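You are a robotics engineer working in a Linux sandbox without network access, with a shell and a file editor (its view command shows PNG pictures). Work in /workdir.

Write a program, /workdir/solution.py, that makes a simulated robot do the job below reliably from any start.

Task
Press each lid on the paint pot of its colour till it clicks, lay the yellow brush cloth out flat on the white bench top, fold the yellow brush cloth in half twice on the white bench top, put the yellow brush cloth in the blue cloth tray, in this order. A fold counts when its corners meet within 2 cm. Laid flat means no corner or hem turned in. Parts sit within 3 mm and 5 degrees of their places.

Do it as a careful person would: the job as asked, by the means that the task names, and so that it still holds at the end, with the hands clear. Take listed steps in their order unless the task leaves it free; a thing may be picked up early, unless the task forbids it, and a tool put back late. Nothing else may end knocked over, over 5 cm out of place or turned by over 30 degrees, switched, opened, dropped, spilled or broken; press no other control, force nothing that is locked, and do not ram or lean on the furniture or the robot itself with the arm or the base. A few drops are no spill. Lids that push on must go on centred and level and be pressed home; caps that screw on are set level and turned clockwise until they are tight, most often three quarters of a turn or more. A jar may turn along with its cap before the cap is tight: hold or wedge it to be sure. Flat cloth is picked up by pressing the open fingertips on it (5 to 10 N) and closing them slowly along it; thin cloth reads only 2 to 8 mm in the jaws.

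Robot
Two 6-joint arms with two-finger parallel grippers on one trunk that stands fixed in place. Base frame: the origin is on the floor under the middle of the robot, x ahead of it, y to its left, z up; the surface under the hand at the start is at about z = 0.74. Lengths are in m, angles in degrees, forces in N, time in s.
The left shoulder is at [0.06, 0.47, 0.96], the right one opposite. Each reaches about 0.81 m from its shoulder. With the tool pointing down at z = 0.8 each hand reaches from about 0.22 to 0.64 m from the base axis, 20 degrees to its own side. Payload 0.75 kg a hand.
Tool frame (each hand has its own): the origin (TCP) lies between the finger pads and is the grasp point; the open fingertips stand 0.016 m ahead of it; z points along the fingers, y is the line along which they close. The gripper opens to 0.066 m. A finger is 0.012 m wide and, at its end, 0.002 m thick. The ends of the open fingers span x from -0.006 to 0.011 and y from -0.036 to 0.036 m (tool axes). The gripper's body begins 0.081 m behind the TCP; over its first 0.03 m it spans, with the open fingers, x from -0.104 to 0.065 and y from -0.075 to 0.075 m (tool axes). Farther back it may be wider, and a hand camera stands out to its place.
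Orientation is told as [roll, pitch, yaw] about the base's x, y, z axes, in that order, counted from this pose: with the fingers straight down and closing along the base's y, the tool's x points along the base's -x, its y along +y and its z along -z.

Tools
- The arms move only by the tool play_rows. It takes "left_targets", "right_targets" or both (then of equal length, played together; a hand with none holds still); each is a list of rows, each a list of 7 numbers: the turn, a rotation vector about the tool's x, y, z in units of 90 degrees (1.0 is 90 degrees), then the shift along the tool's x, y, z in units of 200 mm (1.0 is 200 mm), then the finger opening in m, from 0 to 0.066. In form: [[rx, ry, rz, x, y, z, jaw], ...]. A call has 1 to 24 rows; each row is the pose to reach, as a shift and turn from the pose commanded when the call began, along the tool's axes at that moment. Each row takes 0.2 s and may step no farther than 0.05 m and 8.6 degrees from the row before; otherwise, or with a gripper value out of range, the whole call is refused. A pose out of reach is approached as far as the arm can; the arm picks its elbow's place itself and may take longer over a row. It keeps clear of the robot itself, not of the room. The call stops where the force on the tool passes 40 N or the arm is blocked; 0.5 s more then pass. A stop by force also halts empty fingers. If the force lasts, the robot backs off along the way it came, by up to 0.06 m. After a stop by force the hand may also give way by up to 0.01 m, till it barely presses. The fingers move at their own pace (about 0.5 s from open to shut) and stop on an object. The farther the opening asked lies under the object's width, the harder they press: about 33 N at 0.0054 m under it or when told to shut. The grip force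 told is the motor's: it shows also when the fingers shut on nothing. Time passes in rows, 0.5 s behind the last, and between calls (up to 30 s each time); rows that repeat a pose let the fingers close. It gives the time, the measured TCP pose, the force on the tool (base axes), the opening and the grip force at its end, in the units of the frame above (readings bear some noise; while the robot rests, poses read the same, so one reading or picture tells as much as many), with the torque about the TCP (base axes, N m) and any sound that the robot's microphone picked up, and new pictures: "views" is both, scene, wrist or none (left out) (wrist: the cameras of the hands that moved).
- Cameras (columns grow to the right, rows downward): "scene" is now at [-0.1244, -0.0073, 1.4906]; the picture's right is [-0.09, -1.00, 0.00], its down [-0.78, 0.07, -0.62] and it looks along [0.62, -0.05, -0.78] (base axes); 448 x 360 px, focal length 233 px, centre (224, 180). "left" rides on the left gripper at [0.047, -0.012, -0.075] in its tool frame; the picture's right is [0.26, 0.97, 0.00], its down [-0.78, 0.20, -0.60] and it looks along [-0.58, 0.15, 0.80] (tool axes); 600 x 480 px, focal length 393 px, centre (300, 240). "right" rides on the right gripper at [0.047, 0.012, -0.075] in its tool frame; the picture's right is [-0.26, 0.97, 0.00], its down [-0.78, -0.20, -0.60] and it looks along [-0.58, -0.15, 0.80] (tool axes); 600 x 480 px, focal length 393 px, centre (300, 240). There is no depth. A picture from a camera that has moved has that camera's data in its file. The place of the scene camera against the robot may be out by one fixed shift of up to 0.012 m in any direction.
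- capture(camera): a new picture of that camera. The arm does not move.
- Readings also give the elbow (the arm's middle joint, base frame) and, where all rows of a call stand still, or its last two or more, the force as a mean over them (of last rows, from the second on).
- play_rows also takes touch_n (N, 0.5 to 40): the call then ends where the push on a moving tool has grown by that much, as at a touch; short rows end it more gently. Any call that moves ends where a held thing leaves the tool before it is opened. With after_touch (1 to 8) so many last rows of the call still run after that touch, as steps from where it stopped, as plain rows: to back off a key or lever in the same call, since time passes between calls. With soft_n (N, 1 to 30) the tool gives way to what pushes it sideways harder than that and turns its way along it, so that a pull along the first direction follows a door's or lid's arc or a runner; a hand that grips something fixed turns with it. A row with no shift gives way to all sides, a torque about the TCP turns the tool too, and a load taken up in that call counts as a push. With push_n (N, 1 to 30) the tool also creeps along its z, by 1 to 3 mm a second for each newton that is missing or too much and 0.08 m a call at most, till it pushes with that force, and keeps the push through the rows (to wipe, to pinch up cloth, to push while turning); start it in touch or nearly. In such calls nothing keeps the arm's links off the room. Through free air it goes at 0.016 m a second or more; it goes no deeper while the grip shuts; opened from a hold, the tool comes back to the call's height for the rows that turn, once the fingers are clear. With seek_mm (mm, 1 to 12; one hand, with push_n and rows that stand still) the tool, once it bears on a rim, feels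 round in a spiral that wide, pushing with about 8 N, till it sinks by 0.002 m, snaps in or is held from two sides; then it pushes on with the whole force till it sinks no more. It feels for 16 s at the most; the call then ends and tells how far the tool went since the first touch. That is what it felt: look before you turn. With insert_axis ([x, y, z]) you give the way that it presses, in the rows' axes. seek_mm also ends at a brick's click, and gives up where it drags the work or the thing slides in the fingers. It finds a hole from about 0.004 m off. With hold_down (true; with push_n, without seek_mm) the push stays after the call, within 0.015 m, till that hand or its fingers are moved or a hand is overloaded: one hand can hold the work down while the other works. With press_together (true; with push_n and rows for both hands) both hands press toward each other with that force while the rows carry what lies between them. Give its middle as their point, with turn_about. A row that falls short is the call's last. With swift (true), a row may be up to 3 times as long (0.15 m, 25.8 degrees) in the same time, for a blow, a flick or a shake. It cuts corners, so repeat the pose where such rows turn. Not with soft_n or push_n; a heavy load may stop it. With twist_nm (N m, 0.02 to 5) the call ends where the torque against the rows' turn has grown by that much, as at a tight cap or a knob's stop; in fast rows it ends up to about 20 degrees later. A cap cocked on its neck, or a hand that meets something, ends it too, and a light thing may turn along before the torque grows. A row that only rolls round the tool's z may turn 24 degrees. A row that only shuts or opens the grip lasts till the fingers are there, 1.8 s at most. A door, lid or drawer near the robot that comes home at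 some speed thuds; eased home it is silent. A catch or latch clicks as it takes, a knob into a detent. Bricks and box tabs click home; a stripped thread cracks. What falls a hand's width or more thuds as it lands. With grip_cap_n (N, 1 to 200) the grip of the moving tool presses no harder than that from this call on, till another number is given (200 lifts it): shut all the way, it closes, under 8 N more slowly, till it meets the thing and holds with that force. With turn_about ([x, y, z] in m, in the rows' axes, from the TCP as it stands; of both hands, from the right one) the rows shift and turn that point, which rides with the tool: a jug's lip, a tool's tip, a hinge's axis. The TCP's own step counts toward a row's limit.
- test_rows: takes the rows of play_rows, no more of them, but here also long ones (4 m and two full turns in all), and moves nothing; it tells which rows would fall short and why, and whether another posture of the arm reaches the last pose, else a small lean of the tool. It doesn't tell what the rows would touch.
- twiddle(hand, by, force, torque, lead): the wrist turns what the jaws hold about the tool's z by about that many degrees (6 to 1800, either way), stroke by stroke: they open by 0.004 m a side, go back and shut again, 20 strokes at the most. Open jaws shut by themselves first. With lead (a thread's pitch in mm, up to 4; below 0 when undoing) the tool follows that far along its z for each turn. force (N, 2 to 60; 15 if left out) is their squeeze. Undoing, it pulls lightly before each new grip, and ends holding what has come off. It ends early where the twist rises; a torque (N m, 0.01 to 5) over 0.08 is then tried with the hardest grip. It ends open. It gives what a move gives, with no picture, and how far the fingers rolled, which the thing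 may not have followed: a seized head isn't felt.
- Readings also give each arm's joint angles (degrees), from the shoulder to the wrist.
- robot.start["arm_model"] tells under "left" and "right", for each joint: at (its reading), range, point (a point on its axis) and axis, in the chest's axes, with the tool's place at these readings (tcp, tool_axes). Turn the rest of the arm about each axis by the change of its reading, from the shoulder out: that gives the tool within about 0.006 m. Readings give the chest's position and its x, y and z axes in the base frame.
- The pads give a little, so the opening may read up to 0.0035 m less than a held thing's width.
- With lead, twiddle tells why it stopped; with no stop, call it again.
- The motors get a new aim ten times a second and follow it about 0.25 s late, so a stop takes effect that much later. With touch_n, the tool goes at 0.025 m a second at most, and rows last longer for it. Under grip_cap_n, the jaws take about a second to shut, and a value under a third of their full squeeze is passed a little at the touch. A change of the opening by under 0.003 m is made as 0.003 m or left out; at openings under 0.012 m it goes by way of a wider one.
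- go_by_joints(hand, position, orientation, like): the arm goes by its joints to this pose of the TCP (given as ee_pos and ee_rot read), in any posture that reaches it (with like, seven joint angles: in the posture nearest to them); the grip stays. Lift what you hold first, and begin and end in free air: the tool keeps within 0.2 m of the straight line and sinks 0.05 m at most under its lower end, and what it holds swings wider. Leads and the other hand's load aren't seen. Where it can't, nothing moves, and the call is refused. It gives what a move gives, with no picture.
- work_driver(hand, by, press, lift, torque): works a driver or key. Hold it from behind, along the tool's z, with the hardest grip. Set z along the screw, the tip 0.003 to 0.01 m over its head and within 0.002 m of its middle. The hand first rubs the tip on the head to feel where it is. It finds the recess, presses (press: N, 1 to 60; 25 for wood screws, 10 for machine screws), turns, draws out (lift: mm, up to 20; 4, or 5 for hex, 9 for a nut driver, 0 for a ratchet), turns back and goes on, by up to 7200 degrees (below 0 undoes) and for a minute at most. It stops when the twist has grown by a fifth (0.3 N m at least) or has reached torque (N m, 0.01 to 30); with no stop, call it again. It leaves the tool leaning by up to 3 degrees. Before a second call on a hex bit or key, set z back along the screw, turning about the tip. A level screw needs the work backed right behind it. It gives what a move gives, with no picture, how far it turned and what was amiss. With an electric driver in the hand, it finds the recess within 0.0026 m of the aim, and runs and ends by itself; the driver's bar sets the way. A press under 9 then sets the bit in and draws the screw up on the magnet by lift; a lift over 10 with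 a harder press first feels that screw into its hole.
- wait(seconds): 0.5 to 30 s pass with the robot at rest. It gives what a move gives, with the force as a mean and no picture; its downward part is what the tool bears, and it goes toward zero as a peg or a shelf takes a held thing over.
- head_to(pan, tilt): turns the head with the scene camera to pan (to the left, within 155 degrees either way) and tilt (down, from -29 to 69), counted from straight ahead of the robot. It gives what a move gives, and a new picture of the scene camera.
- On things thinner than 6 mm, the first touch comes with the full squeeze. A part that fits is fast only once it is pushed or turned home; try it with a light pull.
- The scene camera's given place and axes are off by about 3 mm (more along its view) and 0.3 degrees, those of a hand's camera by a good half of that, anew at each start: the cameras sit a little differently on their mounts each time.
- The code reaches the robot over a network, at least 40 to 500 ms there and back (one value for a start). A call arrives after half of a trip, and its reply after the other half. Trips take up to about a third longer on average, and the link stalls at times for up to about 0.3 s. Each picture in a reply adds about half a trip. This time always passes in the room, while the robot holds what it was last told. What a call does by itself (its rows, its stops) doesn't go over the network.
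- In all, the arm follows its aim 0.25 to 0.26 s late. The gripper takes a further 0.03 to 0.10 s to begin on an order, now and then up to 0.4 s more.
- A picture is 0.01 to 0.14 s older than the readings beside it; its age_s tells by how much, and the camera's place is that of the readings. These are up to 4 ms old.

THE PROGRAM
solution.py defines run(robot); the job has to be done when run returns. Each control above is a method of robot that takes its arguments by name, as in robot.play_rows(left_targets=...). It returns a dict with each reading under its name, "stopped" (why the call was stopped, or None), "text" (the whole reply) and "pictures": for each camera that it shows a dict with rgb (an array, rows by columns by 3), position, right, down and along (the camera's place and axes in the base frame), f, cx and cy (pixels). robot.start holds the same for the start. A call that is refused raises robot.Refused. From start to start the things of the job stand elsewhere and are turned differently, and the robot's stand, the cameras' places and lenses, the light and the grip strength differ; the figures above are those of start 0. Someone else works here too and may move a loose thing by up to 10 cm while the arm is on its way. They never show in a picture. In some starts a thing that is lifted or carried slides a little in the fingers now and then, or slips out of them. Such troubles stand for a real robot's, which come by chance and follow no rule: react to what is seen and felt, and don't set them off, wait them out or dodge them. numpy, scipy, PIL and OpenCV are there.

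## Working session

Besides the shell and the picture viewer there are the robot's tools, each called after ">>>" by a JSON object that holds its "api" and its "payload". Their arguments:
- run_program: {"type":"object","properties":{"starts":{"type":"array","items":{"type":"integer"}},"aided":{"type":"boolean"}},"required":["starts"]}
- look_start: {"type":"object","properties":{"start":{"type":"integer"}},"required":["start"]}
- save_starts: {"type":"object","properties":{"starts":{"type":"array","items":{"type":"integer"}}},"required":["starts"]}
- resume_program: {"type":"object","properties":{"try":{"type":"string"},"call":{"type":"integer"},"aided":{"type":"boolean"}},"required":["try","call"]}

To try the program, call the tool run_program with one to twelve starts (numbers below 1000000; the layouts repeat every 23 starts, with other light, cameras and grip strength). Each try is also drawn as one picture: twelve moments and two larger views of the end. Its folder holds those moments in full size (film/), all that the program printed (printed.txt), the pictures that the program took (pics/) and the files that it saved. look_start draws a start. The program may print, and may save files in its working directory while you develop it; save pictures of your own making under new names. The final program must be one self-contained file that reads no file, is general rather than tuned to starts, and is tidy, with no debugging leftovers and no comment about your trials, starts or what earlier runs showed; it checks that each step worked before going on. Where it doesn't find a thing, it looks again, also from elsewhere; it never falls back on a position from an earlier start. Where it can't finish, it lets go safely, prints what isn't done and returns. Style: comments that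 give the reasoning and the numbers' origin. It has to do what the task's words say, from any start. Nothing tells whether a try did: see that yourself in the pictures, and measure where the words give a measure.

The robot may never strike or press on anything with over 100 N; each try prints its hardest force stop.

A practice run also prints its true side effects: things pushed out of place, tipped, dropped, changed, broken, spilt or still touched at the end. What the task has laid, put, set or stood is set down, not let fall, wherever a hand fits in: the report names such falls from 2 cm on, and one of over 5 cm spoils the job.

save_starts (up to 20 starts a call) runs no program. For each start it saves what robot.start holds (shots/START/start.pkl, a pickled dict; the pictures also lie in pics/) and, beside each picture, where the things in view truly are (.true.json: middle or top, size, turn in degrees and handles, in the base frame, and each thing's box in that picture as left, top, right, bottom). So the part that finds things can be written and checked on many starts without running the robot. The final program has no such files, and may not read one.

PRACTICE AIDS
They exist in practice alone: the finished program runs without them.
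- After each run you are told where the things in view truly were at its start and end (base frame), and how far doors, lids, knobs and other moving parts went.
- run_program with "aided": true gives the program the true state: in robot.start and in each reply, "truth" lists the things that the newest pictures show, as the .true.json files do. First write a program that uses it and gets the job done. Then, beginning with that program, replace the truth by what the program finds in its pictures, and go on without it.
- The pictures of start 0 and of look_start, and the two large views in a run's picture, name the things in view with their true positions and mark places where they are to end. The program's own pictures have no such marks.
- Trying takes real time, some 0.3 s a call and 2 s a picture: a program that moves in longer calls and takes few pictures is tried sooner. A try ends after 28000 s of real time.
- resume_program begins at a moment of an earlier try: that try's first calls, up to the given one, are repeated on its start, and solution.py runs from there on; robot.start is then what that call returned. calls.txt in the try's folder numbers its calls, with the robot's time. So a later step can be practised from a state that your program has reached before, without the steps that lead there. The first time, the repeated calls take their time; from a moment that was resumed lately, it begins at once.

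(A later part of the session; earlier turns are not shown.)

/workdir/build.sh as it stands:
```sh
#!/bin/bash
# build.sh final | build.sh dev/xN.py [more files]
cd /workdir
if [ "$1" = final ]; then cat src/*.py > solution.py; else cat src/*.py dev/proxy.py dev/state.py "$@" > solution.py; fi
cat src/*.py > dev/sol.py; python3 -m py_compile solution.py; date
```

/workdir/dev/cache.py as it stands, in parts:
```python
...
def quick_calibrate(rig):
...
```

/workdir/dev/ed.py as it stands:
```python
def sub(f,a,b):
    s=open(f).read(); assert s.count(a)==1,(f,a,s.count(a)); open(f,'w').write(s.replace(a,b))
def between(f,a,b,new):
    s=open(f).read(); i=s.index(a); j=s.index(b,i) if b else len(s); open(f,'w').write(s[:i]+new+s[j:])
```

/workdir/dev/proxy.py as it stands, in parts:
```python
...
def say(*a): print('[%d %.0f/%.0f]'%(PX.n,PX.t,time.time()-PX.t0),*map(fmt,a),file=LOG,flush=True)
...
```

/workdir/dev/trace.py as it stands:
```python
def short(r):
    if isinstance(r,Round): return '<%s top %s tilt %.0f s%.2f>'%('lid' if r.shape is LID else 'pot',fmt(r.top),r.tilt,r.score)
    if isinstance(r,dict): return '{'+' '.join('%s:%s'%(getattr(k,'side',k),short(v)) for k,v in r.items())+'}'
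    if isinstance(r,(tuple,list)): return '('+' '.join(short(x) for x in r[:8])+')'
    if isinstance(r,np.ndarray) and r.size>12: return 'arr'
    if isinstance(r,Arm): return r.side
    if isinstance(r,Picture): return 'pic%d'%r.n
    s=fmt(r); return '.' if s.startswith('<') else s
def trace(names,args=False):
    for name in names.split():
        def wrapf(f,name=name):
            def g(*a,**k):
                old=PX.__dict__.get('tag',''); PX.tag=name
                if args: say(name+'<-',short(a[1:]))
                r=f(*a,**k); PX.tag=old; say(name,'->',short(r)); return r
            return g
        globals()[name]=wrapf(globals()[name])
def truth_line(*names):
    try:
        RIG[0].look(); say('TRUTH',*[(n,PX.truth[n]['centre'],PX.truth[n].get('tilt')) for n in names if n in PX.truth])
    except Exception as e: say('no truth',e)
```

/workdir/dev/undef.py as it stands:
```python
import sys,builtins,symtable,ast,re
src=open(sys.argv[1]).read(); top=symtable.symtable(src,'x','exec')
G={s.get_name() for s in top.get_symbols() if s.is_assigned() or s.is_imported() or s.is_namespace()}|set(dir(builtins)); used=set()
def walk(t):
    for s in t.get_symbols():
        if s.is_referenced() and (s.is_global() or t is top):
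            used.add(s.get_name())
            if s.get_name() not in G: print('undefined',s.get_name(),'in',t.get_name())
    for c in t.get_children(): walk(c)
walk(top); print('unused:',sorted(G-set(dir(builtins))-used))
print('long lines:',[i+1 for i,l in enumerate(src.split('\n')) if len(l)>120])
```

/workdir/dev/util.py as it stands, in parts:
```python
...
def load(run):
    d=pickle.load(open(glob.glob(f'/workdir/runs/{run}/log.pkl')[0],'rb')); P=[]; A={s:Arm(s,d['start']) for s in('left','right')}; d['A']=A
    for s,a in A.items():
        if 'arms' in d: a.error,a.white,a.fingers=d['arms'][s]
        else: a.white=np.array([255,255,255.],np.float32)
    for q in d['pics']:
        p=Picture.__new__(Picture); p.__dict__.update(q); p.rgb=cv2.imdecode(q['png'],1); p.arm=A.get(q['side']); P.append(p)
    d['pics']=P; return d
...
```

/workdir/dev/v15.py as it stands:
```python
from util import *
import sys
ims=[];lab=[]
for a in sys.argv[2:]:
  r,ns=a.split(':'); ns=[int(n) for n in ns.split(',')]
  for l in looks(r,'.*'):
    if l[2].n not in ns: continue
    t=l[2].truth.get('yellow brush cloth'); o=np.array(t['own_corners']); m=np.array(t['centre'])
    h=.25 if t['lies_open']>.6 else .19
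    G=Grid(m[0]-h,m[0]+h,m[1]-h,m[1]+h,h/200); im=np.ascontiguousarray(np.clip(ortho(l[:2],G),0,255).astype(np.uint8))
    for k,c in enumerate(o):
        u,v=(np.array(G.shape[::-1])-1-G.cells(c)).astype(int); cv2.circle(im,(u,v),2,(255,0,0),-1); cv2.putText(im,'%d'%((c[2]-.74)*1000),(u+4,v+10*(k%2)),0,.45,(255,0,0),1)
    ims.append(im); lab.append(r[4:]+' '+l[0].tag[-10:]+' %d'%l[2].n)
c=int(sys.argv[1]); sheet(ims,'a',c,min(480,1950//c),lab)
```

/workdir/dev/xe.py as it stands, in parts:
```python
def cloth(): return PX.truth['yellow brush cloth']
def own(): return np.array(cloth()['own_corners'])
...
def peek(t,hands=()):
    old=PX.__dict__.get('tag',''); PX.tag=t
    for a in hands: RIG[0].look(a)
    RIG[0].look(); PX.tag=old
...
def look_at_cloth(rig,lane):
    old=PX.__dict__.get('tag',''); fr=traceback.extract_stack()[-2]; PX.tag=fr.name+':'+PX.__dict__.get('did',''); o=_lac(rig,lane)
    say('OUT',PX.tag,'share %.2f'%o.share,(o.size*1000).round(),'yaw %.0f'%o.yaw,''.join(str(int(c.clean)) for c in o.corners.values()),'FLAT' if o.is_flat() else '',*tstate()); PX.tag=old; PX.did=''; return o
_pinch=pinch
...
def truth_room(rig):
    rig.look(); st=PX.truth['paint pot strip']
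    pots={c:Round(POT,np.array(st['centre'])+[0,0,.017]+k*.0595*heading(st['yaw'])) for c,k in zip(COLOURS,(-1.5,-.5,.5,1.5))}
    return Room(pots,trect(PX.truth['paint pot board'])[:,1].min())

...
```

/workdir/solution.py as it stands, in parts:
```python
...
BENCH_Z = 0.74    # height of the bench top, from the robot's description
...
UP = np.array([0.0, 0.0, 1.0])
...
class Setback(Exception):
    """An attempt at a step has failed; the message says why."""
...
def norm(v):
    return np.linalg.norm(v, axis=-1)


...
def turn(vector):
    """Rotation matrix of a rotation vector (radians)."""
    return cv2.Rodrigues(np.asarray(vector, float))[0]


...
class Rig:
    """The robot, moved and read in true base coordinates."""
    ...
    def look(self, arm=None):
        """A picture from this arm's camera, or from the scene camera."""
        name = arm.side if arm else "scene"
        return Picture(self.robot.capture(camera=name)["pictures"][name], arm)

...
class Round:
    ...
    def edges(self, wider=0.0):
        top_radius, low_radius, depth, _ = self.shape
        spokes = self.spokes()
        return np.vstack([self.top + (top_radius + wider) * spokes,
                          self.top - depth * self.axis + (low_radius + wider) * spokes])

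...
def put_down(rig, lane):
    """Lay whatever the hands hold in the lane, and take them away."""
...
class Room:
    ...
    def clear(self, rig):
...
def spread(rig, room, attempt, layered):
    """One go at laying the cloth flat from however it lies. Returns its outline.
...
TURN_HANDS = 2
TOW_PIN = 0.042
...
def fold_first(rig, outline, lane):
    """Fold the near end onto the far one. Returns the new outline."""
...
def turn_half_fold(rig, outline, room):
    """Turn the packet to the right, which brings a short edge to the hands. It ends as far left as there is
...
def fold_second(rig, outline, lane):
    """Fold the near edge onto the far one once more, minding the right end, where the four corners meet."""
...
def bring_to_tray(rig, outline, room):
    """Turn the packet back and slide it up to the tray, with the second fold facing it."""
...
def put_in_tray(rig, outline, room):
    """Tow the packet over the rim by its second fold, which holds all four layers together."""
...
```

```bash
cd /workdir; cat > dev/xf.py <<'E'
TRAYS={0: [0.457, -0.447], 1: [0.461, -0.383], 2: [0.418, -0.507], 3: [0.431, -0.383], 4: [0.448, -0.339], 5: [0.449, -0.436], 6: [0.447, -0.472], 7: [0.453, -0.508], 8: [0.435, -0.346], 9: [0.421, -0.414], 10: [0.432, -0.369], 11: [0.461, -0.425], 12: [0.441, -0.393], 13: [0.452, -0.467], 14: [0.419, -0.444], 15: [0.428, -0.404], 16: [0.439, -0.505], 17: [0.418, -0.404], 18: [0.451, -0.487], 19: [0.448, -0.418], 20: [0.447, -0.302], 21: [0.454, -0.452], 22: [0.421, -0.439]}

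def layout(): return min(TRAYS,key=lambda s:norm(np.array(TRAYS[s])-PX.truth['cloth tray']['top'][:2]))
F={}
def mm(v): return (np.asarray(v)*1000).round().astype(int)
def note(t,hands=(),look=True):
    """corner offsets in the cloth's own frame (toward the open end, toward its first left), mm; layers bottom to top"""
    if look: peek(t,hands)
    o=own()[F['I']]; z=mm(o[:,2]-BENCH_Z); R=turn(np.radians(F['rot'])*UP)
    if F['stage']==1:
        F['err']=max(norm(o[1]-o[0]),norm(o[2]-o[3])); F['flat']=max(norm((o[1]-o[0])[:2]),norm((o[2]-o[3])[:2]))
        say('F1',t,'L',mm((o[1]-o[0])@R)[:2],'R',mm((o[2]-o[3])@R)[:2],'z',z,'max %.0f/%.0f'%(F['flat']*1000,F['err']*1000),'base %.0f'%(norm(o[0]-o[3])*1000),'open',cloth()['lies_open'],'top',cloth()['top_z'])
    else:
        F['err']=norm(o[:,None]-o).max(); F['flat']=norm((o[:,None]-o)[...,:2]).max()
        say('F2',t,*[mm((o[k]-o[0])@R)[:2] for k in(1,2,3)],'z',z,'max %.0f/%.0f'%(F['flat']*1000,F['err']*1000),'at',mm(o[0][:2]),'open',cloth()['lies_open'],'top',cloth()['top_z'])
def begin_folds():
    o=own(); c=o-o.mean(0)
    F['I']=[int(np.argmax(c@[e,s,0])) for e,s in((1,1),(-1,1),(-1,-1),(1,-1))]; F['stage']=1; F['rot']=0   # bottom L, top L, top R, bottom R
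_te=take_edge
def take_edge(rig,edges,*a,**k):
    o0=own(); pin=_te(rig,edges,*a,**k); peek('pinched',edges); o=own()[F['I']]
    for arm,(p,w) in edges.items():
        near=norm(o-arm.position)<.1
        say('EDGE',arm.side,'pin %.3f'%pin,'from tip (in,aside,up)',*[mm((c-arm.position)@np.array([w,np.cross(UP,w),UP]).T) for c in o[near]])
    say('   moved',*[mm(v)[:2] for v in (own()-o0)[F['I']]]); return pin
_fc=far_corners
def far_corners(rig,lane):
    PX.tag='ahead'; c=_fc(rig,lane); rig.look(); PX.tag=''; o=own()[F['I']]
    say('AHEAD',*[mm(v[:2]) for v in c.values()],'true',*[mm(v[:2]) for v in o[[0,3]]]); return c
_ro=roll_out
def roll_out(rig,places,way,layers):
    note('held',places); say('   tips',*[mm(a.position-BENCH_Z*UP) for a in places]); _ro(rig,places,way,layers)
def follow(name,rot=None,stage=None):
    f=globals()[name]
    def g(rig,outline,*a):
        if name=='fold_first': begin_folds()
        if stage: F['stage']=stage
        PX.did=name; o=f(rig,outline,*a)
        if rot is not None: F['rot']=rot+o.yaw
        note(name,look=False); return o
    globals()[name]=g
follow('fold_first',0); follow('turn_half_fold',-90); follow('fold_second',None,2); follow('bring_to_tray',0)
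E
cat > dev/x22.py <<'E'
trace('')
_lg=let_go_in_tray
def let_go_in_tray(rig,end,way): note('towed',[rig.right]); _lg(rig,end,way)
_sf=smooth_fold
def smooth_fold(rig,end,way): note('opened',[rig.right]); _sf(rig,end,way)
_pu=pick_up
def pick_up(rig,outline,room,n):
    a=_pu(rig,outline,room,n); say('PICK',n,'share %.2f'%outline.share,'w %.1f'%(a.width*1000)); return a
def main(robot):
    global K_INSET,TURN_HANDS,TOW_PIN
    CAP[0]=2500
    rig=Rig(robot); quick_calibrate(rig); room=truth_room(rig); k=[0,1,2,5,6,9,11,12,14,15,16,22].index(layout()); cycle=0; layered=False
    for attempt in range(20):
        n=k+5*cycle
        K_INSET=(.02,.045,.065)[n%3]; TURN_HANDS=(2,2,2,1)[n%4]; TOW_PIN=(.042,.03)[n//3%2]
        try:
            was,layered=layered,False
            room.clear(rig); o=spread(rig,room,attempt,was); layered=True
            cycle+=1; say('VARIANT',layout(),'K',K_INSET,'HANDS',TURN_HANDS,'PIN',TOW_PIN)
            o=fold_first(rig,o,room.lane)
            if F['flat']>.035: raise Setback('bad fold 1')
            o=turn_half_fold(rig,o,room)
            o=fold_second(rig,o,room.lane)
            if F['flat']>.08: raise Setback('bad fold 2')
            o=bring_to_tray(rig,o,room)
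            try: put_in_tray(rig,o,room)
            finally: note('in tray')
        except Setback: pass
        except robot.Refused as e: say('REFUSED',e)
        put_down(rig,room.lane)
E
./build.sh dev/trace.py dev/cache.py dev/xe.py dev/xf.py dev/x22.py; cd dev; python3 undef.py ../solution.py | cut -c1-300
```

```text
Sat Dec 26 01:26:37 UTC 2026
unused: ['JOB', 'builtins', 'os', 'resumed', 'tag', 'truth_line']
long lines: [316, 877, 1492, 2054, 2100, 2175, 2188, 2191, 2197, 2204, 2205, 2206, 2213, 2241, 2243, 2263, 2287, 2290, 2291, 2298, 2322, 2327, 2335, 2346, 2349, 2352, 2358, 2388]
```

>>> {"api": "run_program", "payload": {"starts": [0,1,2,5,6,9,11,12,14,15,16,22], "aided": true}}

```text
start 0: the program ran to its end; ended at 883 s after 438 calls; force stops 0; side effects: brush cloth is still touched; picture: runs/030_start0/film.png
truly, at the start (base frame, m): paint pot strip middle [0.441, 0.382, 0.765], turned -73.0 degrees; blue pot lid middle [0.354, 0.2, 0.754], turned 95.0 degrees; green pot lid middle [0.365, 0.109, 0.754], turned -119.0 degrees; red pot lid middle [0.316, 0.373, 0.751], turned 53.0 degrees; black pot lid middle [0.347, 0.267, 0.754], turned 95.0 degrees; yellow brush cloth middle [0.495, -0.048, 0.763], its own corners [[0.417, -0.129, 0.741], [0.49, -0.067, 0.741], [0.587, 0.026, 0.747], [0.415, -0.086, 0.757]], 22% lying open; white bench top top [0.6, -0.23, 0.74], turned -90.0 degrees; cloth tray top [0.457, -0.447, 0.744], turned -116.0 degrees; paint pot board middle [0.395, 0.238, 0.744], turned -85.0 degrees
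truly, at the end (base frame, m): paint pot strip middle [0.441, 0.382, 0.765], turned -73.0 degrees; blue pot lid middle [0.354, 0.2, 0.754], turned 95.0 degrees; green pot lid middle [0.365, 0.109, 0.754], turned -119.0 degrees; red pot lid middle [0.316, 0.373, 0.751], turned 53.0 degrees; black pot lid middle [0.347, 0.267, 0.754], turned 95.0 degrees; yellow brush cloth middle [0.45, -0.086, 0.745], its own corners [[0.31, -0.239, 0.755], [0.654, -0.215, 0.751], [0.636, 0.005, 0.748], [0.295, 0.052, 0.741]], 78% lying open; white bench top top [0.6, -0.23, 0.74], turned -90.0 degrees; cloth tray top [0.443, -0.474, 0.744], turned -115.0 degrees; paint pot board middle [0.395, 0.238, 0.744], turned -85.0 degrees; blue cloth tray middle [0.443, -0.474, 0.752], turned -115.0 degrees
dev time cap

start 1: the program ran to its end; ended at 939 s after 433 calls; force stops 0; side effects: cloth tray was pushed out of place; brush cloth is still touched; picture: runs/030_start1/film.png
truly, at the start (base frame, m): paint pot strip middle [0.415, 0.245, 0.766], turned -88.0 degrees; blue pot lid middle [0.326, 0.188, 0.754], turned 130.0 degrees; green pot lid middle [0.283, 0.111, 0.751], turned -8.0 degrees; red pot lid middle [0.313, 0.384, 0.751], turned 33.0 degrees; black pot lid middle [0.302, 0.278, 0.754], turned 169.0 degrees; yellow brush cloth middle [0.441, -0.131, 0.762], its own corners [[0.371, -0.217, 0.745], [0.437, -0.145, 0.741], [0.508, -0.043, 0.741], [0.352, -0.172, 0.753]], 21% lying open; white bench top top [0.6, -0.23, 0.74], turned -90.0 degrees; cloth tray top [0.461, -0.383, 0.744], turned -103.0 degrees; paint pot board middle [0.37, 0.243, 0.744], turned -88.0 degrees; blue cloth tray middle [0.461, -0.383, 0.752], turned -103.0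 degrees
truly, at the end (base frame, m): paint pot strip middle [0.415, 0.245, 0.766], turned -88.0 degrees; blue pot lid middle [0.326, 0.188, 0.754], turned 130.0 degrees; green pot lid middle [0.283, 0.111, 0.751], turned -8.0 degrees; red pot lid middle [0.313, 0.384, 0.751], turned 33.0 degrees; black pot lid middle [0.302, 0.278, 0.754], turned 169.0 degrees; yellow brush cloth middle [0.424, -0.095, 1.019], its own corners [[0.474, -0.219, 1.046], [0.452, 0.044, 1.126], [0.497, 0.038, 0.883], [0.438, -0.201, 1.003]], 26% lying open; white bench top top [0.6, -0.23, 0.74], turned -90.0 degrees; cloth tray top [0.443, -0.458, 0.744], turned -103.0 degrees; blue cloth tray middle [0.443, -0.458, 0.752], turned -103.0 degrees
dev time cap

start 2: the program ran to its end; ended at 934 s after 469 calls; force stops 0; side effects: brush cloth is still touched; picture: runs/030_start2/film.png
truly, at the start (base frame, m): paint pot strip middle [0.428, 0.344, 0.766], turned -94.0 degrees; blue pot lid middle [0.278, 0.209, 0.754], turned 9.0 degrees; green pot lid middle [0.33, 0.284, 0.754], turned 89.0 degrees; red pot lid middle [0.317, 0.375, 0.753], turned -51.0 degrees; black pot lid middle [0.385, 0.122, 0.754], turned 164.0 degrees; yellow brush cloth middle [0.47, -0.113, 0.763], its own corners [[0.386, -0.194, 0.742], [0.472, -0.141, 0.741], [0.557, -0.053, 0.741], [0.376, -0.109, 0.75]], 23% lying open; white bench top top [0.6, -0.23, 0.74], turned -90.0 degrees; cloth tray top [0.418, -0.507, 0.744], turned -78.0 degrees; paint pot board middle [0.361, 0.234, 0.744], turned -96.0 degrees
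truly, at the end (base frame, m): paint pot strip middle [0.428, 0.351, 0.766], turned -93.0 degrees; blue pot lid middle [0.28, 0.214, 0.754], turned 10.0 degrees; green pot lid middle [0.331, 0.289, 0.754], turned 90.0 degrees; red pot lid middle [0.315, 0.381, 0.753], turned -51.0 degrees; yellow brush cloth middle [0.436, -0.028, 1.001], its own corners [[0.411, -0.107, 0.982], [0.406, -0.073, 0.952], [0.391, -0.053, 0.887], [0.38, -0.038, 0.888]], 10% lying open; white bench top top [0.6, -0.23, 0.74], turned -90.0 degrees; cloth tray top [0.418, -0.507, 0.744], turned -78.0 degrees; paint pot board middle [0.363, 0.241, 0.744], turned -95.0 degrees
dev time cap

start 5: the program ran to its end; ended at 855 s after 406 calls; force stops 0; side effects: brush cloth is still touched; picture: runs/030_start5/film.png
truly, at the start (base frame, m): paint pot strip middle [0.426, 0.234, 0.766], turned -88.0 degrees; blue pot lid middle [0.309, 0.18, 0.754], turned 90.0 degrees; green pot lid middle [0.31, 0.107, 0.752], turned 35.0 degrees; red pot lid middle [0.35, 0.344, 0.754], turned 146.0 degrees; black pot lid middle [0.335, 0.264, 0.754], turned 92.0 degrees; yellow brush cloth middle [0.437, -0.137, 0.761], its own corners [[0.36, -0.217, 0.749], [0.459, -0.159, 0.741], [0.505, -0.061, 0.741], [0.34, -0.154, 0.746]], 23% lying open; white bench top top [0.6, -0.23, 0.74], turned -90.0 degrees; cloth tray top [0.449, -0.436, 0.744], turned -90.0 degrees; paint pot board middle [0.381, 0.232, 0.744], turned -88.0 degrees
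truly, at the end (base frame, m): paint pot strip middle [0.426, 0.234, 0.766], turned -88.0 degrees; blue pot lid middle [0.309, 0.18, 0.754], turned 90.0 degrees; green pot lid middle [0.31, 0.107, 0.752], turned 35.0 degrees; red pot lid middle [0.35, 0.344, 0.754], turned 146.0 degrees; black pot lid middle [0.335, 0.264, 0.754], turned 92.0 degrees; yellow brush cloth middle [0.423, -0.194, 0.936], its own corners [[0.39, -0.191, 0.785], [0.383, -0.223, 0.772], [0.445, -0.212, 0.914], [0.38, -0.22, 0.94]], 11% lying open; cloth tray top [0.449, -0.436, 0.744], turned -90.0 degrees; blue cloth tray middle [0.449, -0.436, 0.752], turned -90.0 degrees
dev time cap

start 6: the program ran to its end; ended at 994 s after 502 calls; force stops 0; side effects: brush cloth is still touched; picture: runs/030_start6/film.png
truly, at the start (base frame, m): paint pot strip middle [0.396, 0.242, 0.766], turned -87.0 degrees; blue pot lid middle [0.308, 0.204, 0.754], turned 93.0 degrees; green pot lid middle [0.315, 0.095, 0.751], turned -37.0 degrees; red pot lid middle [0.278, 0.362, 0.754], turned 68.0 degrees; black pot lid middle [0.304, 0.272, 0.754], turned 93.0 degrees; yellow brush cloth middle [0.481, -0.093, 0.763], its own corners [[0.381, -0.157, 0.75], [0.492, -0.104, 0.741], [0.528, -0.017, 0.741], [0.378, -0.1, 0.741]], 22% lying open; white bench top top [0.6, -0.23, 0.74], turned -90.0 degrees; cloth tray top [0.447, -0.472, 0.744], turned -66.0 degrees; paint pot board middle [0.351, 0.24, 0.744], turned -87.0 degrees
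truly, at the end (base frame, m): paint pot strip middle [0.396, 0.242, 0.766], turned -87.0 degrees; blue pot lid middle [0.308, 0.204, 0.754], turned 93.0 degrees; green pot lid middle [0.315, 0.095, 0.751], turned -37.0 degrees; red pot lid middle [0.277, 0.362, 0.753], turned 68.0 degrees; black pot lid middle [0.304, 0.272, 0.754], turned 93.0 degrees; yellow brush cloth middle [0.407, -0.093, 1.02], its own corners [[0.399, -0.178, 0.88], [0.407, 0.15, 1.081], [0.434, -0.013, 0.861], [0.402, -0.345, 1.087]], 20% lying open; cloth tray top [0.447, -0.472, 0.744], turned -66.0 degrees; paint pot board middle [0.351, 0.24, 0.744], turned -87.0 degrees; blue cloth tray middle [0.447, -0.472, 0.752], turned -66.0 degrees
dev time cap

start 9: the program ran to its end; ended at 838 s after 430 calls; force stops 0; side effects: brush cloth is still touched; picture: runs/030_start9/film.png
truly, at the start (base frame, m): paint pot strip middle [0.409, 0.333, 0.766], turned -92.0 degrees; blue pot lid middle [0.3, 0.222, 0.754], turned -128.0 degrees; green pot lid middle [0.293, 0.149, 0.752], turned -167.0 degrees; red pot lid middle [0.287, 0.357, 0.751], turned 94.0 degrees; black pot lid middle [0.34, 0.295, 0.754], turned 90.0 degrees; yellow brush cloth middle [0.452, -0.032, 0.764], its own corners [[0.368, -0.106, 0.741], [0.451, -0.045, 0.741], [0.52, 0.058, 0.741], [0.35, -0.055, 0.741]], 20% lying open; white bench top top [0.6, -0.23, 0.74], turned -90.0 degrees; cloth tray top [0.421, -0.414, 0.744], turned -85.0 degrees; paint pot board middle [0.385, 0.26, 0.744], turned -90.0 degrees
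truly, at the end (base frame, m): paint pot strip middle [0.409, 0.333, 0.766], turned -92.0 degrees; blue pot lid middle [0.3, 0.222, 0.754], turned -128.0 degrees; green pot lid middle [0.293, 0.149, 0.752], turned -167.0 degrees; red pot lid middle [0.287, 0.357, 0.751], turned 94.0 degrees; black pot lid middle [0.34, 0.295, 0.754], turned 90.0 degrees; yellow brush cloth middle [0.444, -0.03, 1.12], its own corners [[0.445, 0.021, 0.96], [0.436, -0.007, 1.269], [0.458, -0.02, 1.117], [0.457, -0.051, 0.889]], 14% lying open; cloth tray top [0.423, -0.435, 0.744], turned -85.0 degrees; paint pot board middle [0.385, 0.26, 0.744], turned -90.0 degrees; blue cloth tray middle [0.423, -0.435, 0.752], turned -85.0 degrees
dev time cap

start 11: the program ran to its end; ended at 1019 s after 548 calls; force stops 0; side effects: brush cloth is still touched; picture: runs/030_start11/film.png
truly, at the start (base frame, m): paint pot strip middle [0.423, 0.255, 0.766], turned 89.0 degrees; blue pot lid middle [0.281, 0.1, 0.751], turned -78.0 degrees; green pot lid middle [0.353, 0.101, 0.754], turned -89.0 degrees; red pot lid middle [0.31, 0.375, 0.751], turned 111.0 degrees; black pot lid middle [0.284, 0.267, 0.754], turned -50.0 degrees; yellow brush cloth middle [0.457, -0.088, 0.762], its own corners [[0.377, -0.17, 0.745], [0.474, -0.104, 0.741], [0.532, -0.009, 0.741], [0.395, -0.103, 0.761]], 24% lying open; white bench top top [0.6, -0.23, 0.74], turned -90.0 degrees; cloth tray top [0.461, -0.425, 0.744], turned -93.0 degrees; paint pot board middle [0.358, 0.237, 0.744], turned -82.0 degrees
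truly, at the end (base frame, m): paint pot strip middle [0.423, 0.255, 0.766], turned 89.0 degrees; blue pot lid middle [0.281, 0.1, 0.751], turned -78.0 degrees; green pot lid middle [0.353, 0.101, 0.754], turned -89.0 degrees; red pot lid middle [0.31, 0.375, 0.751], turned 111.0 degrees; black pot lid middle [0.284, 0.267, 0.754], turned -50.0 degrees; yellow brush cloth middle [0.446, -0.031, 1.074], its own corners [[0.507, -0.007, 1.089], [0.496, 0.021, 1.063], [0.49, 0.015, 1.046], [0.408, -0.13, 0.934]], 13% lying open; white bench top top [0.6, -0.23, 0.74], turned -90.0 degrees; cloth tray top [0.46, -0.425, 0.744], turned -93.0 degrees; paint pot board middle [0.358, 0.237, 0.744], turned -82.0 degrees
dev time cap

start 12: the program ran to its end; ended at 968 s after 454 calls; force stops 0; side effects: brush cloth is still touched; picture: runs/030_start12/film.png
truly, at the start (base frame, m): paint pot strip middle [0.413, 0.337, 0.766], turned 93.0 degrees; blue pot lid middle [0.344, 0.267, 0.754], turned 39.0 degrees; green pot lid middle [0.356, 0.13, 0.754], turned -127.0 degrees; red pot lid middle [0.277, 0.351, 0.754], turned 132.0 degrees; black pot lid middle [0.45, 0.157, 0.754], turned -163.0 degrees; yellow brush cloth middle [0.444, -0.067, 0.758], its own corners [[0.359, -0.143, 0.741], [0.433, -0.085, 0.741], [0.505, 0.021, 0.741], [0.309, -0.038, 0.741]], 27% lying open; white bench top top [0.6, -0.23, 0.74], turned -90.0 degrees; cloth tray top [0.441, -0.393, 0.744], turned -83.0 degrees; paint pot board middle [0.362, 0.25, 0.744], turned -86.0 degrees; blue cloth tray middle [0.441, -0.393, 0.752], turned -83.0 degrees
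truly, at the end (base frame, m): paint pot strip middle [0.413, 0.337, 0.766], turned 93.0 degrees; blue pot lid middle [0.344, 0.267, 0.754], turned 39.0 degrees; green pot lid middle [0.356, 0.13, 0.754], turned -127.0 degrees; red pot lid middle [0.277, 0.351, 0.754], turned 132.0 degrees; black pot lid middle [0.45, 0.157, 0.754], turned -163.0 degrees; yellow brush cloth middle [0.408, -0.103, 1.047], its own corners [[0.413, -0.249, 0.842], [0.396, -0.203, 1.184], [0.4, 0.045, 1.202], [0.406, 0.038, 0.854]], 7% lying open; cloth tray top [0.449, -0.436, 0.744], turned -83.0 degrees
dev time cap

start 14: the program ran to its end; ended at 940 s after 435 calls; force stops 0; side effects: brush cloth is still touched; picture: runs/030_start14/film.png
truly, at the start (base frame, m): paint pot strip middle [0.447, 0.351, 0.766], turned 83.0 degrees; blue pot lid middle [0.34, 0.212, 0.754], turned 90.0 degrees; green pot lid middle [0.341, 0.144, 0.754], turned 90.0 degrees; red pot lid middle [0.447, 0.161, 0.754], turned 44.0 degrees; black pot lid middle [0.34, 0.28, 0.754], turned 90.0 degrees; yellow brush cloth middle [0.505, -0.092, 0.765], its own corners [[0.442, -0.18, 0.744], [0.517, -0.102, 0.741], [0.56, -0.021, 0.741], [0.42, -0.057, 0.741]], 20% lying open; white bench top top [0.6, -0.23, 0.74], turned -90.0 degrees; cloth tray top [0.419, -0.444, 0.744], turned -104.0 degrees; paint pot board middle [0.385, 0.246, 0.744], turned -90.0 degrees
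truly, at the end (base frame, m): paint pot strip middle [0.447, 0.351, 0.766], turned 83.0 degrees; blue pot lid middle [0.34, 0.212, 0.754], turned 90.0 degrees; green pot lid middle [0.341, 0.144, 0.754], turned 90.0 degrees; red pot lid middle [0.447, 0.161, 0.754], turned 44.0 degrees; black pot lid middle [0.34, 0.28, 0.754], turned 90.0 degrees; yellow brush cloth middle [0.453, -0.016, 1.172], its own corners [[0.456, -0.027, 1.36], [0.437, -0.061, 1.024], [0.423, 0.01, 0.942], [0.51, -0.025, 1.173]], 10% lying open; white bench top top [0.6, -0.23, 0.74], turned -90.0 degrees; cloth tray top [0.415, -0.455, 0.744], turned -103.0 degrees; paint pot board middle [0.385, 0.246, 0.744], turned -90.0 degrees
dev time cap

start 15: the program ran to its end; ended at 894 s after 476 calls; force stops 0; side effects: brush cloth is still touched; picture: runs/030_start15/film.png
truly, at the start (base frame, m): paint pot strip middle [0.457, 0.332, 0.764], turned 96.0 degrees; blue pot lid middle [0.271, 0.199, 0.753], turned -78.0 degrees; green pot lid middle [0.344, 0.152, 0.754], turned 94.0 degrees; red pot lid middle [0.329, 0.351, 0.754], turned 130.0 degrees; black pot lid middle [0.316, 0.268, 0.754], turned 91.0 degrees; yellow brush cloth middle [0.457, -0.088, 0.762], its own corners [[0.377, -0.17, 0.745], [0.474, -0.104, 0.741], [0.532, -0.009, 0.741], [0.395, -0.103, 0.761]], 24% lying open; white bench top top [0.6, -0.23, 0.74], turned -90.0 degrees; cloth tray top [0.428, -0.404, 0.744], turned -100.0 degrees; paint pot board middle [0.362, 0.235, 0.744], turned -89.0 degrees
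truly, at the end (base frame, m): paint pot strip middle [0.457, 0.332, 0.764], turned 96.0 degrees; blue pot lid middle [0.271, 0.199, 0.753], turned -78.0 degrees; green pot lid middle [0.344, 0.152, 0.754], turned 94.0 degrees; red pot lid middle [0.329, 0.351, 0.754], turned 130.0 degrees; black pot lid middle [0.316, 0.268, 0.754], turned 91.0 degrees; yellow brush cloth middle [0.453, -0.035, 1.148], its own corners [[0.445, 0.024, 1.008], [0.426, -0.003, 1.385], [0.425, -0.019, 1.141], [0.486, -0.068, 0.909]], 15% lying open; white bench top top [0.6, -0.23, 0.74], turned -90.0 degrees; blue cloth tray middle [0.42, -0.443, 0.752], turned -100.0 degrees
dev time cap

start 16: the program ran to its end; ended at 917 s after 412 calls; force stops 0; side effects: brush cloth is still touched; picture: runs/030_start16/film.png
truly, at the start (base frame, m): paint pot strip middle [0.462, 0.214, 0.764], turned -90.0 degrees; blue pot lid middle [0.333, 0.217, 0.754], turned 61.0 degrees; green pot lid middle [0.388, 0.369, 0.754], turned -153.0 degrees; red pot lid middle [0.294, 0.376, 0.752], turned 138.0 degrees; black pot lid middle [0.325, 0.297, 0.754], turned 12.0 degrees; yellow brush cloth middle [0.457, -0.088, 0.762], its own corners [[0.377, -0.17, 0.745], [0.474, -0.104, 0.741], [0.532, -0.009, 0.741], [0.395, -0.103, 0.761]], 24% lying open; white bench top top [0.6, -0.23, 0.74], turned -90.0 degrees; cloth tray top [0.439, -0.505, 0.744], turned -104.0 degrees; paint pot board middle [0.364, 0.241, 0.744], turned -86.0 degrees
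truly, at the end (base frame, m): paint pot strip middle [0.462, 0.214, 0.764], turned -90.0 degrees; blue pot lid middle [0.333, 0.217, 0.754], turned 61.0 degrees; green pot lid middle [0.388, 0.369, 0.754], turned -153.0 degrees; red pot lid middle [0.294, 0.376, 0.752], turned 138.0 degrees; black pot lid middle [0.325, 0.297, 0.754], turned 12.0 degrees; yellow brush cloth middle [0.364, -0.087, 0.743], its own corners [[0.446, -0.235, 0.764], [0.46, -0.235, 0.741], [0.467, 0.059, 0.741], [0.457, 0.056, 0.762]], 50% lying open; white bench top top [0.6, -0.23, 0.74], turned -90.0 degrees; cloth tray top [0.439, -0.505, 0.744], turned -104.0 degrees; paint pot board middle [0.364, 0.241, 0.744], turned -86.0 degrees; blue cloth tray middle [0.439, -0.505, 0.752], turned -104.0 degrees
dev time cap

start 22: the program ran to its end; ended at 952 s after 495 calls; force stops 0; side effects: brush cloth is still touched; picture: runs/030_start22/film.png
truly, at the start (base frame, m): paint pot strip middle [0.456, 0.234, 0.764], turned -81.0 degrees; blue pot lid middle [0.317, 0.209, 0.754], turned 94.0 degrees; green pot lid middle [0.361, 0.108, 0.752], turned -127.0 degrees; red pot lid middle [0.307, 0.344, 0.754], turned 94.0 degrees; black pot lid middle [0.278, 0.14, 0.753], turned -110.0 degrees; yellow brush cloth middle [0.457, -0.088, 0.762], its own corners [[0.377, -0.17, 0.745], [0.474, -0.104, 0.741], [0.532, -0.009, 0.741], [0.395, -0.103, 0.761]], 24% lying open; white bench top top [0.6, -0.23, 0.74], turned -90.0 degrees; cloth tray top [0.421, -0.439, 0.744], turned -93.0 degrees; paint pot board middle [0.359, 0.246, 0.744], turned -86.0 degrees
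truly, at the end (base frame, m): paint pot strip middle [0.456, 0.234, 0.764], turned -81.0 degrees; blue pot lid middle [0.317, 0.209, 0.754], turned 94.0 degrees; green pot lid middle [0.361, 0.108, 0.752], turned -127.0 degrees; red pot lid middle [0.307, 0.344, 0.754], turned 94.0 degrees; black pot lid middle [0.278, 0.14, 0.753], turned -110.0 degrees; yellow brush cloth middle [0.454, -0.075, 0.743], its own corners [[0.63, -0.081, 0.745], [0.628, -0.087, 0.744], [0.371, -0.215, 0.762], [0.372, -0.225, 0.741]], 49% lying open; white bench top top [0.6, -0.23, 0.74], turned -90.0 degrees; cloth tray top [0.421, -0.439, 0.744], turned -93.0 degrees; paint pot board middle [0.359, 0.246, 0.744], turned -86.0 degrees; blue cloth tray middle [0.421, -0.439, 0.752], turned -93.0 degrees
dev time cap
```

```bash
cd /workdir; RE="VARIANT|F1 (fold|turn)|F2 (fold|bring|towed|opened|in)|SETBACK|Error" N=150 dev/sm 030 0 1 2 5 6 9 11 12 14 15 16 22 | sed -E 's/<_run.*//; s/ at \[[^]]*\]//; s/fold_first/f1/; s/turn_half_fold/turn/; s/fold_second/f2/; s/bring_to_tray/bring/; s/ open / o/; s/ top 0/ t/; s/\[ /[/g'
```

```text
== 0
126 257s VARIANT 6 K 0.02 HANDS 2 PIN 0.042
160 312s F1 f1 L [7 0] R [-7 7] z [1 5 20 4] max 10/19 base 289 o0.5 t.76
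171 337s F1 turn L [7 1] R [-9 9] z [1 6 23 3] max 13/24 base 291 o0.5 t.763
197 381s F2 f2 [6 1] [14 0] [10 -5] z [1 3 4 14] max 14/17 o0.27 t.767
209 407s F2 bring [7 2] [14 1] [12 -5] z [1 3 4 15] max 14/19 o0.27 t.767
221 434s F2 towed [6 1] [12 1] [14 -17] z [5 7 6 17] max 22/25 o0.26 t.772
225 440s F2 opened [6 1] [12 1] [14 -17] z [5 7 5 18] max 22/25 o0.27 t.765
242 466s SETBACK the cloth doesn't lie folded in the tray put_in_tray
243 466s F2 in tray [6 2] [12 1] [13 -35] z [5 7 5 14] max 37/38 o0.28 t.772
294 566s SETBACK the cloth hangs too low take_tail<take_tail<hold_diagonal<spread
== 1
38 75s SETBACK the cloth isn't in the fingers still_held<pick_up<pick_up<spread
182 393s VARIANT 21 K 0.045 HANDS 2 PIN 0.042
216 451s F1 f1 L [31 -4] R [-26 30] z [1 6 29 1] max 40/49 base 291 o0.52 t.769
216 451s SETBACK bad fold 1 _run_code
375 812s SETBACK the cloth doesn't lie flat spread
== 2
47 89s SETBACK the cloth isn't in the fingers still_held<hang<hand_over<hold_diagonal<spread
143 283s SETBACK the cloth doesn't lie flat spread
291 588s SETBACK the cloth doesn't lie flat spread
383 781s VARIANT 2 K 0.065 HANDS 2 PIN 0.042
418 837s F1 f1 L [16 -11] R [-9 -2] z [1 2 23 3] max 19/22 base 294 o0.51 t.763
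430 864s F1 turn L [17 -11] R [-11 -2] z [1 2 21 1] max 20/23 base 294 o0.48 t.766
430 864s SETBACK the hands would touch each other keep_apart<move<hover<pinch<pinch
== 5
136 299s VARIANT 5 K 0.02 HANDS 1 PIN 0.03
168 355s F1 f1 L [36 -21] R [19 20] z [1 1 1 3] max 42/42 base 287 o0.51 t.763
168 355s SETBACK bad fold 1 _run_code
291 628s VARIANT 5 K 0.065 HANDS 2 PIN 0.042
323 683s F1 f1 L [1 -5] R [-1 -4] z [1 13 15 1] max 5/15 base 287 o0.5 t.756
334 709s F1 turn L [1 -5] R [-2 -4] z [1 12 14 1] max 5/14 base 290 o0.49 t.764
334 709s SETBACK the hands would touch each other keep_apart<move<hover<pinch<pinch
== 6
165 314s VARIANT 6 K 0.045 HANDS 2 PIN 0.03
197 368s F1 f1 L [-23 -38] R [-29 34] z [1 4 41 1] max 45/60 base 296 o0.46 t.781
197 368s SETBACK bad fold 1 _run_code
311 609s VARIANT 6 K 0.02 HANDS 2 PIN 0.03
342 660s F1 f1 L [-67 -14] R [9 1] z [5 9 21 1] max 69/69 base 291 o0.48 t.763
342 660s SETBACK bad fold 1 _run_code
438 858s SETBACK the hands would touch each other keep_apart<move<hover<drag<hang_over_edge
== 9
171 329s SETBACK the hands would touch each other keep_apart<move<hover<pinch<pinch
331 638s SETBACK the cloth doesn't lie flat spread
== 11
146 270s VARIANT 11 K 0.02 HANDS 2 PIN 0.042
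178 322s F1 f1 L [5 0] R [-8 0] z [1 10 15 1] max 8/16 base 291 o0.5 t.756
189 347s F1 turn L [4 0] R [-8 1] z [1 10 14 1] max 8/15 base 293 o0.49 t.762
216 391s F2 f2 [4 1] [6 4] [12 -17] z [1 2 15 23] max 22/30 o0.27 t.768
227 414s F2 bring [5 1] [7 3] [13 -16] z [1 2 15 19] max 21/27 o0.27 t.765
238 438s F2 towed [3 2] [7 -6] [13 -28] z [5 7 19 10] max 32/32 o0.25 t.775
242 444s F2 opened [3 2] [7 -6] [14 -28] z [5 7 19 10] max 32/32 o0.26 t.769
259 470s SETBACK the cloth isn't seen __init__<put_in_tray
260 470s F2 in tray [3 2] [5 -7] [13 -44] z [5 7 19 9] max 47/47 o0.28 t.764
395 747s VARIANT 11 K 0.065 HANDS 1 PIN 0.03
426 796s F1 f1 L [4 -2] R [-1 5] z [1 10 10 2] max 5/10 base 291 o0.5 t.759
437 821s F1 turn L [4 -2] R [-1 5] z [1 10 10 2] max 5/10 base 288 o0.51 t.759
465 868s F2 f2 [4 -2] [-6 8] [-3 2] z [1 2 11 12] max 14/17 o0.26 t.761
478 894s F2 bring [5 -2] [-6 9] [-2 2] z [1 2 10 13] max 15/17 o0.26 t.761
490 920s F2 towed [4 1] [-6 5] [0 -12] z [5 6 15 16] max 18/18 o0.26 t.77
494 926s F2 opened [4 1] [-6 5] [0 -13] z [5 6 15 16] max 19/19 o0.27 t.767
517 960s SETBACK the tray isn't seen __init__<_tray2<put_in_tray
518 960s F2 in tray [4 1] [-6 5] [6 -36] z [5 6 15 13] max 42/42 o0.28 t.767
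== 12
162 331s VARIANT 5 K 0.045 HANDS 1 PIN 0.042
196 391s F1 f1 L [37 0] R [27 9] z [1 8 19 1] max 37/38 base 292 o0.55 t.759
196 391s SETBACK bad fold 1 _run_code
353 750s SETBACK the cloth doesn't lie flat spread
== 14
116 247s SETBACK the hands would touch each other keep_apart<move<hover<drag<hang_over_edge
281 616s VARIANT 14 K 0.065 HANDS 2 PIN 0.042
313 672s F1 f1 L [3 -6] R [-54 17] z [1 15 21 5] max 57/59 base 293 o0.46 t.769
313 672s SETBACK bad fold 1 _run_code
410 887s SETBACK the cloth doesn't lie flat spread
== 15
88 173s SETBACK the cloth isn't in the fingers still_held<hold_short_side<spread
198 388s SETBACK no two opposite corners were found hold_diagonal<spread
297 569s SETBACK the cloth doesn't lie flat spread
322 612s SETBACK the cloth isn't in the fingers still_held<pick_up<pick_up<spread
347 656s SETBACK the cloth isn't in the fingers still_held<pick_up<pick_up<spread
371 694s SETBACK the cloth isn't in the fingers still_held<pick_up<pick_up<spread
== 16
90 191s SETBACK the hands would touch each other keep_apart<move<hover<drag<hang_over_edge
282 642s SETBACK the cloth doesn't lie flat spread
391 877s VARIANT 16 K 0.045 HANDS 2 PIN 0.03
== 22
113 222s VARIANT 22 K 0.065 HANDS 1 PIN 0.03
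146 271s F1 f1 L [36 -6] R [18 6] z [1 12 22 3] max 36/38 base 292 o0.54 t.762
146 271s SETBACK bad fold 1 _run_code
312 603s VARIANT 22 K 0.045 HANDS 2 PIN 0.03
346 654s F1 f1 L [33 -2] R [-16 37] z [1 4 22 1] max 40/45 base 291 o0.53 t.762
346 654s SETBACK bad fold 1 _run_code
460 891s VARIANT 22 K 0.02 HANDS 2 PIN 0.03
492 940s F1 f1 L [3 -4] R [-8 6] z [6 5 22 1] max 10/23 base 293 o0.52 t.762
```

```bash
cd /workdir; for s in 0 1 2 5 6 11 12 14 22; do awk -v s=$s '/VARIANT/{on=1; printf "\n%s: ",s} on&&/PINCH|EDGE|AHEAD|F1 held|F1 fold_first/{l=$0; sub(/^\[/,"",l); n=l; sub(/ .*/,"",n); sub(/^[^]]*\] /,"",l); sub(/ base.*/,"",l); sub(/pin 0.0/,"p",l); sub(/from tip \(in,aside,up\)/,"",l); sub(/PINCH take_edge/,"w",l); sub(/ max.*/,"",l); sub(/EDGE (left|right)/,"",l); sub(/F1 fold_first/,"=>" n,l); sub(/F1 /,"",l); printf "%s ",l} /F1 fold_first/{on=0}' runs/030_start$s/log.txt; done | sed -E 's/\[ +/[/g; s/  +/ /g'; echo; cat dev/v11.py
```

```text
0: w [2.2, 2.4] p42 [-15 31 -1] p42 [-7 -14 11] AHEAD [463 44] [458 -242] true [459 45] [450 -243] held L [-40 2] R [-36 14] z [1 10 22 4] =>160 L [7 0] R [-7 7] z [1 5 20 4] 
1: w [2.8, 3.7] p42 [4 31 0] p42 [1 -21 11] AHEAD [464 38] [459 -254] true [470 31] [461 -259] held L [-41 1] R [-39 19] z [1 12 20 1] =>216 L [31 -4] R [-26 30] z [1 6 29 1] 
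2: w [2.4, 2.4] p42 [-9 31 13] p42 [-17 -29 -3] AHEAD [459 59] [476 -242] true [449 62] [458 -225] held L [-33 -27] R [-42 -8] z [2 24 8 5] =>418 L [16 -11] R [-9 -2] z [1 2 23 3] 
5: w [2.2, 2.2] p42 [-5 11 20] p42 [-8 -8 15] AHEAD [437 89] [457 -207] true [431 83] [450 -207] held L [-34 -18] R [-45 21] z [1 33 26 4] =>168 L [36 -21] R [19 20] z [1 1 1 3] 
5: w [2.2, 2.2] p42 [-4 22 -2] p42 [-16 -34 -4] AHEAD [468 55] [470 -236] true [463 49] [457 -232] held L [-36 -7] R [-38 -6] z [1 10 8 1] =>323 L [1 -5] R [-1 -4] z [1 13 15 1] 
6: w [2.2, 2.2] p42 [-5 13 -14] p42 [-1 -4 21] AHEAD [435 75] [447 -220] true [437 75] [448 -220] held L [-50 -30] R [-37 32] z [1 2 33 1] =>197 L [-23 -38] R [-29 34] z [1 4 41 1] 
6: w [2, 2] p42 [2 6 23] p42 [-18 -22 0] AHEAD [440 91] [468 -206] true [437 85] [469 -205] held L [-32 -31] R [-56 6] z [5 35 10 5] =>342 L [-67 -14] R [9 1] z [5 9 21 1] 
11: w [2.4, 2.4] p42 [-15 22 -3] p42 [-17 -27 0] AHEAD [462 64] [469 -229] true [460 58] [467 -233] held L [-46 -7] R [-53 10] z [1 12 7 1] =>178 L [5 0] R [-8 0] z [1 10 15 1] 
11: w [2.4, 2.4] p42 [-14 21 -4] p42 [-16 -23 7] AHEAD [461 65] [468 -226] true [459 60] [462 -231] held L [-48 -8] R [-49 15] z [1 11 19 1] =>426 L [4 -2] R [-1 5] z [1 10 10 2] 
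12: w [2.2, 2.2] p42 [-1 37 2] p42 [-8 -12 -7] AHEAD [458 30] [447 -263] true [460 29] [452 -261] held L [-41 5] R [-58 29] z [3 13 3 1] =>196 L [37 0] R [27 9] z [1 8 19 1] 
14: w [2.8, 2.2] p42 [-1 28 10] p42 [-3 -13 19] AHEAD [439 74] [453 -226] true [438 75] [448 -220] held L [-39 -13] R [-37 18] z [1 20 30 3] =>313 L [3 -6] R [-54 17] z [1 15 21 5] 
22: w [2.3, 2.3] p42 [-1 30 -3] p42 [-6 -24 -2] AHEAD [461 35] [452 -260] true [465 32] [455 -258] held L [-35 0] R [-53 20] z [1 11 8 2] =>146 L [36 -6] R [18 6] z [1 12 22 3] 
22: w [2, 2.6] p42 [12 40 15] p42 [4 -23 0] AHEAD [445 53] [438 -242] true [451 52] [441 -241] held L [-37 4] R [-32 17] z [1 27 10 1] =>346 L [33 -2] R [-16 37] z [1 4 22 1] 
22: w [2, 2.3] p42 [6 12 30] p42 [-3 -29 -3] AHEAD [478 56] [467 -252] true [479 49] [474 -244] held L [-38 -15] R [-43 6] z [5 37 8 1] =>492 L [3 -4] R [-8 6] z [6 5 22 1] 
from util import *
import sys
ims=[];lab=[]
for r in sys.argv[2:]:
    r,a,b,tags=r.split(':',3); d=load(r)
    for p in d['pics']:
        if int(a)<=p.n<=int(b) and re.fullmatch(tags,p.tag) and p.side!='scene':
            im=p.rgb.copy(); t=p.truth.get('yellow brush cloth')
            if t:
                for c in np.array(t['own_corners']): cv2.circle(im,tuple(p.pixels(c).astype(int).clip(-999,9999).tolist()),4,(0,0,255),-1)
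            ims.append(im); lab.append('%s %d %s %s'%(r[-2:],p.n,p.tag,p.side[0]))
c=int(sys.argv[1]); sheet(ims,'a',c,1900//c,lab)
```

```bash
cd /workdir/dev; cat > t11.py <<'E'
from util import *
import sys
for r in sys.argv[1:]:
    P=[p for p in load(r)['pics'] if p.side=='scene' and 'yellow brush cloth' in p.truth]
    for i,p in enumerate(P):
        if p.tag=='ahead':
            out=[]
            for q in P[i-2:i+3]:
                t=q.truth['yellow brush cloth']; c=np.array(t['corners']); o=np.array(t['own_corners']); near=c[np.argsort(c[:,0])[:2]]; near=near[np.argsort(-near[:,1])]
                if q is P[i-2]: far=np.argsort(-o[:,0])[:2]; far=far[np.argsort(-o[far,1])]; nr=[k for k in np.argsort(-o[:,1]) if k not in far]; out.append('flat near '+' '.join(str((1000*(o[k]-[0,0,.74])).round().astype(int)) for k in nr)); f0=o[far,0]
                elif q is P[i-1]: out.append('far moved %s'%((o[far,0]-f0)*1000).round().astype(int))
                elif q is not p: out.append('%s %s'%(q.tag[:4],((o[far,0]-near[:,0])*1000).round().astype(int)))
            print(r[4:],p.n,*out,sep=' | ')
E
python3 t11.py 030_start{0,1,2,5,6,11,12,14,22} | sed -E 's/\[ +/[/g; s/  +/ /g'; python3 v15.py 5 030_start1:215 030_start5:167 030_start12:195 030_start22:145,345 030_start6:196,341 030_start14:312 030_start2:417 030_start0:159 && echo ok
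```

```text
start0 | 141 | flat near [264 61 1] [275 -225 1] | far moved [-10 -5] | held [195 198] | fold [197 201]
start1 | 197 | flat near [283 74 1] [275 -212 4] | far moved [-5 -8] | held [190 187] | fold [190 188]
start2 | 397 | flat near [260 61 1] [271 -229 1] | far moved [-12 -2] | held [184 203] | fold [186 204]
start5 | 150 | flat near [263 42 1] [286 -237 13] | far moved [-12 -3] | held [188 189] | fold [180 188]
start5 | 304 | flat near [268 58 1] [271 -232 3] | far moved [-3 -2] | held [203 204] | fold [203 206]
start6 | 177 | flat near [275 53 1] [280 -235 8] | far moved [-12 -12] | held [178 190] | fold [173 187]
start6 | 325 | flat near [273 46 1] [281 -242 1] | far moved [-8 -6] | held [186 189] | fold [186 190]
start11 | 160 | flat near [267 47 1] [278 -244 4] | far moved [-9 -5] | held [197 209] | fold [198 209]
start11 | 408 | flat near [271 53 10] [279 -231 9] | far moved [-8 -4] | held [197 206] | fold [199 206]
start12 | 177 | flat near [274 61 1] [291 -226 2] | far moved [-10 -9] | held [187 188] | fold [186 187]
start14 | 295 | flat near [259 45 1] [277 -239 1] | far moved [-26 -5] | held [190 188] | fold [173 188]
start22 | 127 | flat near [266 56 1] [276 -234 1] | far moved [-9 -10] | held [182 187] | fold [184 190]
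start22 | 327 | flat near [280 69 1] [286 -210 12] | far moved [-9 -9] | held [190 184] | fold [180 186]
start22 | 472 | flat near [283 57 11] [287 -232 4] | far moved [-8 -6] | held [203 204] | fold [204 206]Traceback (most recent call last):
  File "/workdir/dev/v15.py", line 14, in <module>
    c=int(sys.argv[1]); sheet(ims,'a',c,min(480,1950//c),lab)
                        ~~~~~^^^^^^^^^^^^^^^^^^^^^^^^^^^^^^^^
  File "/workdir/dev/util.py", line 15, in sheet
    T=[]; h=h or int(w*ims[0].shape[0]/ims[0].shape[1])
                       ~~~^^^
IndexError: list index out of range
```

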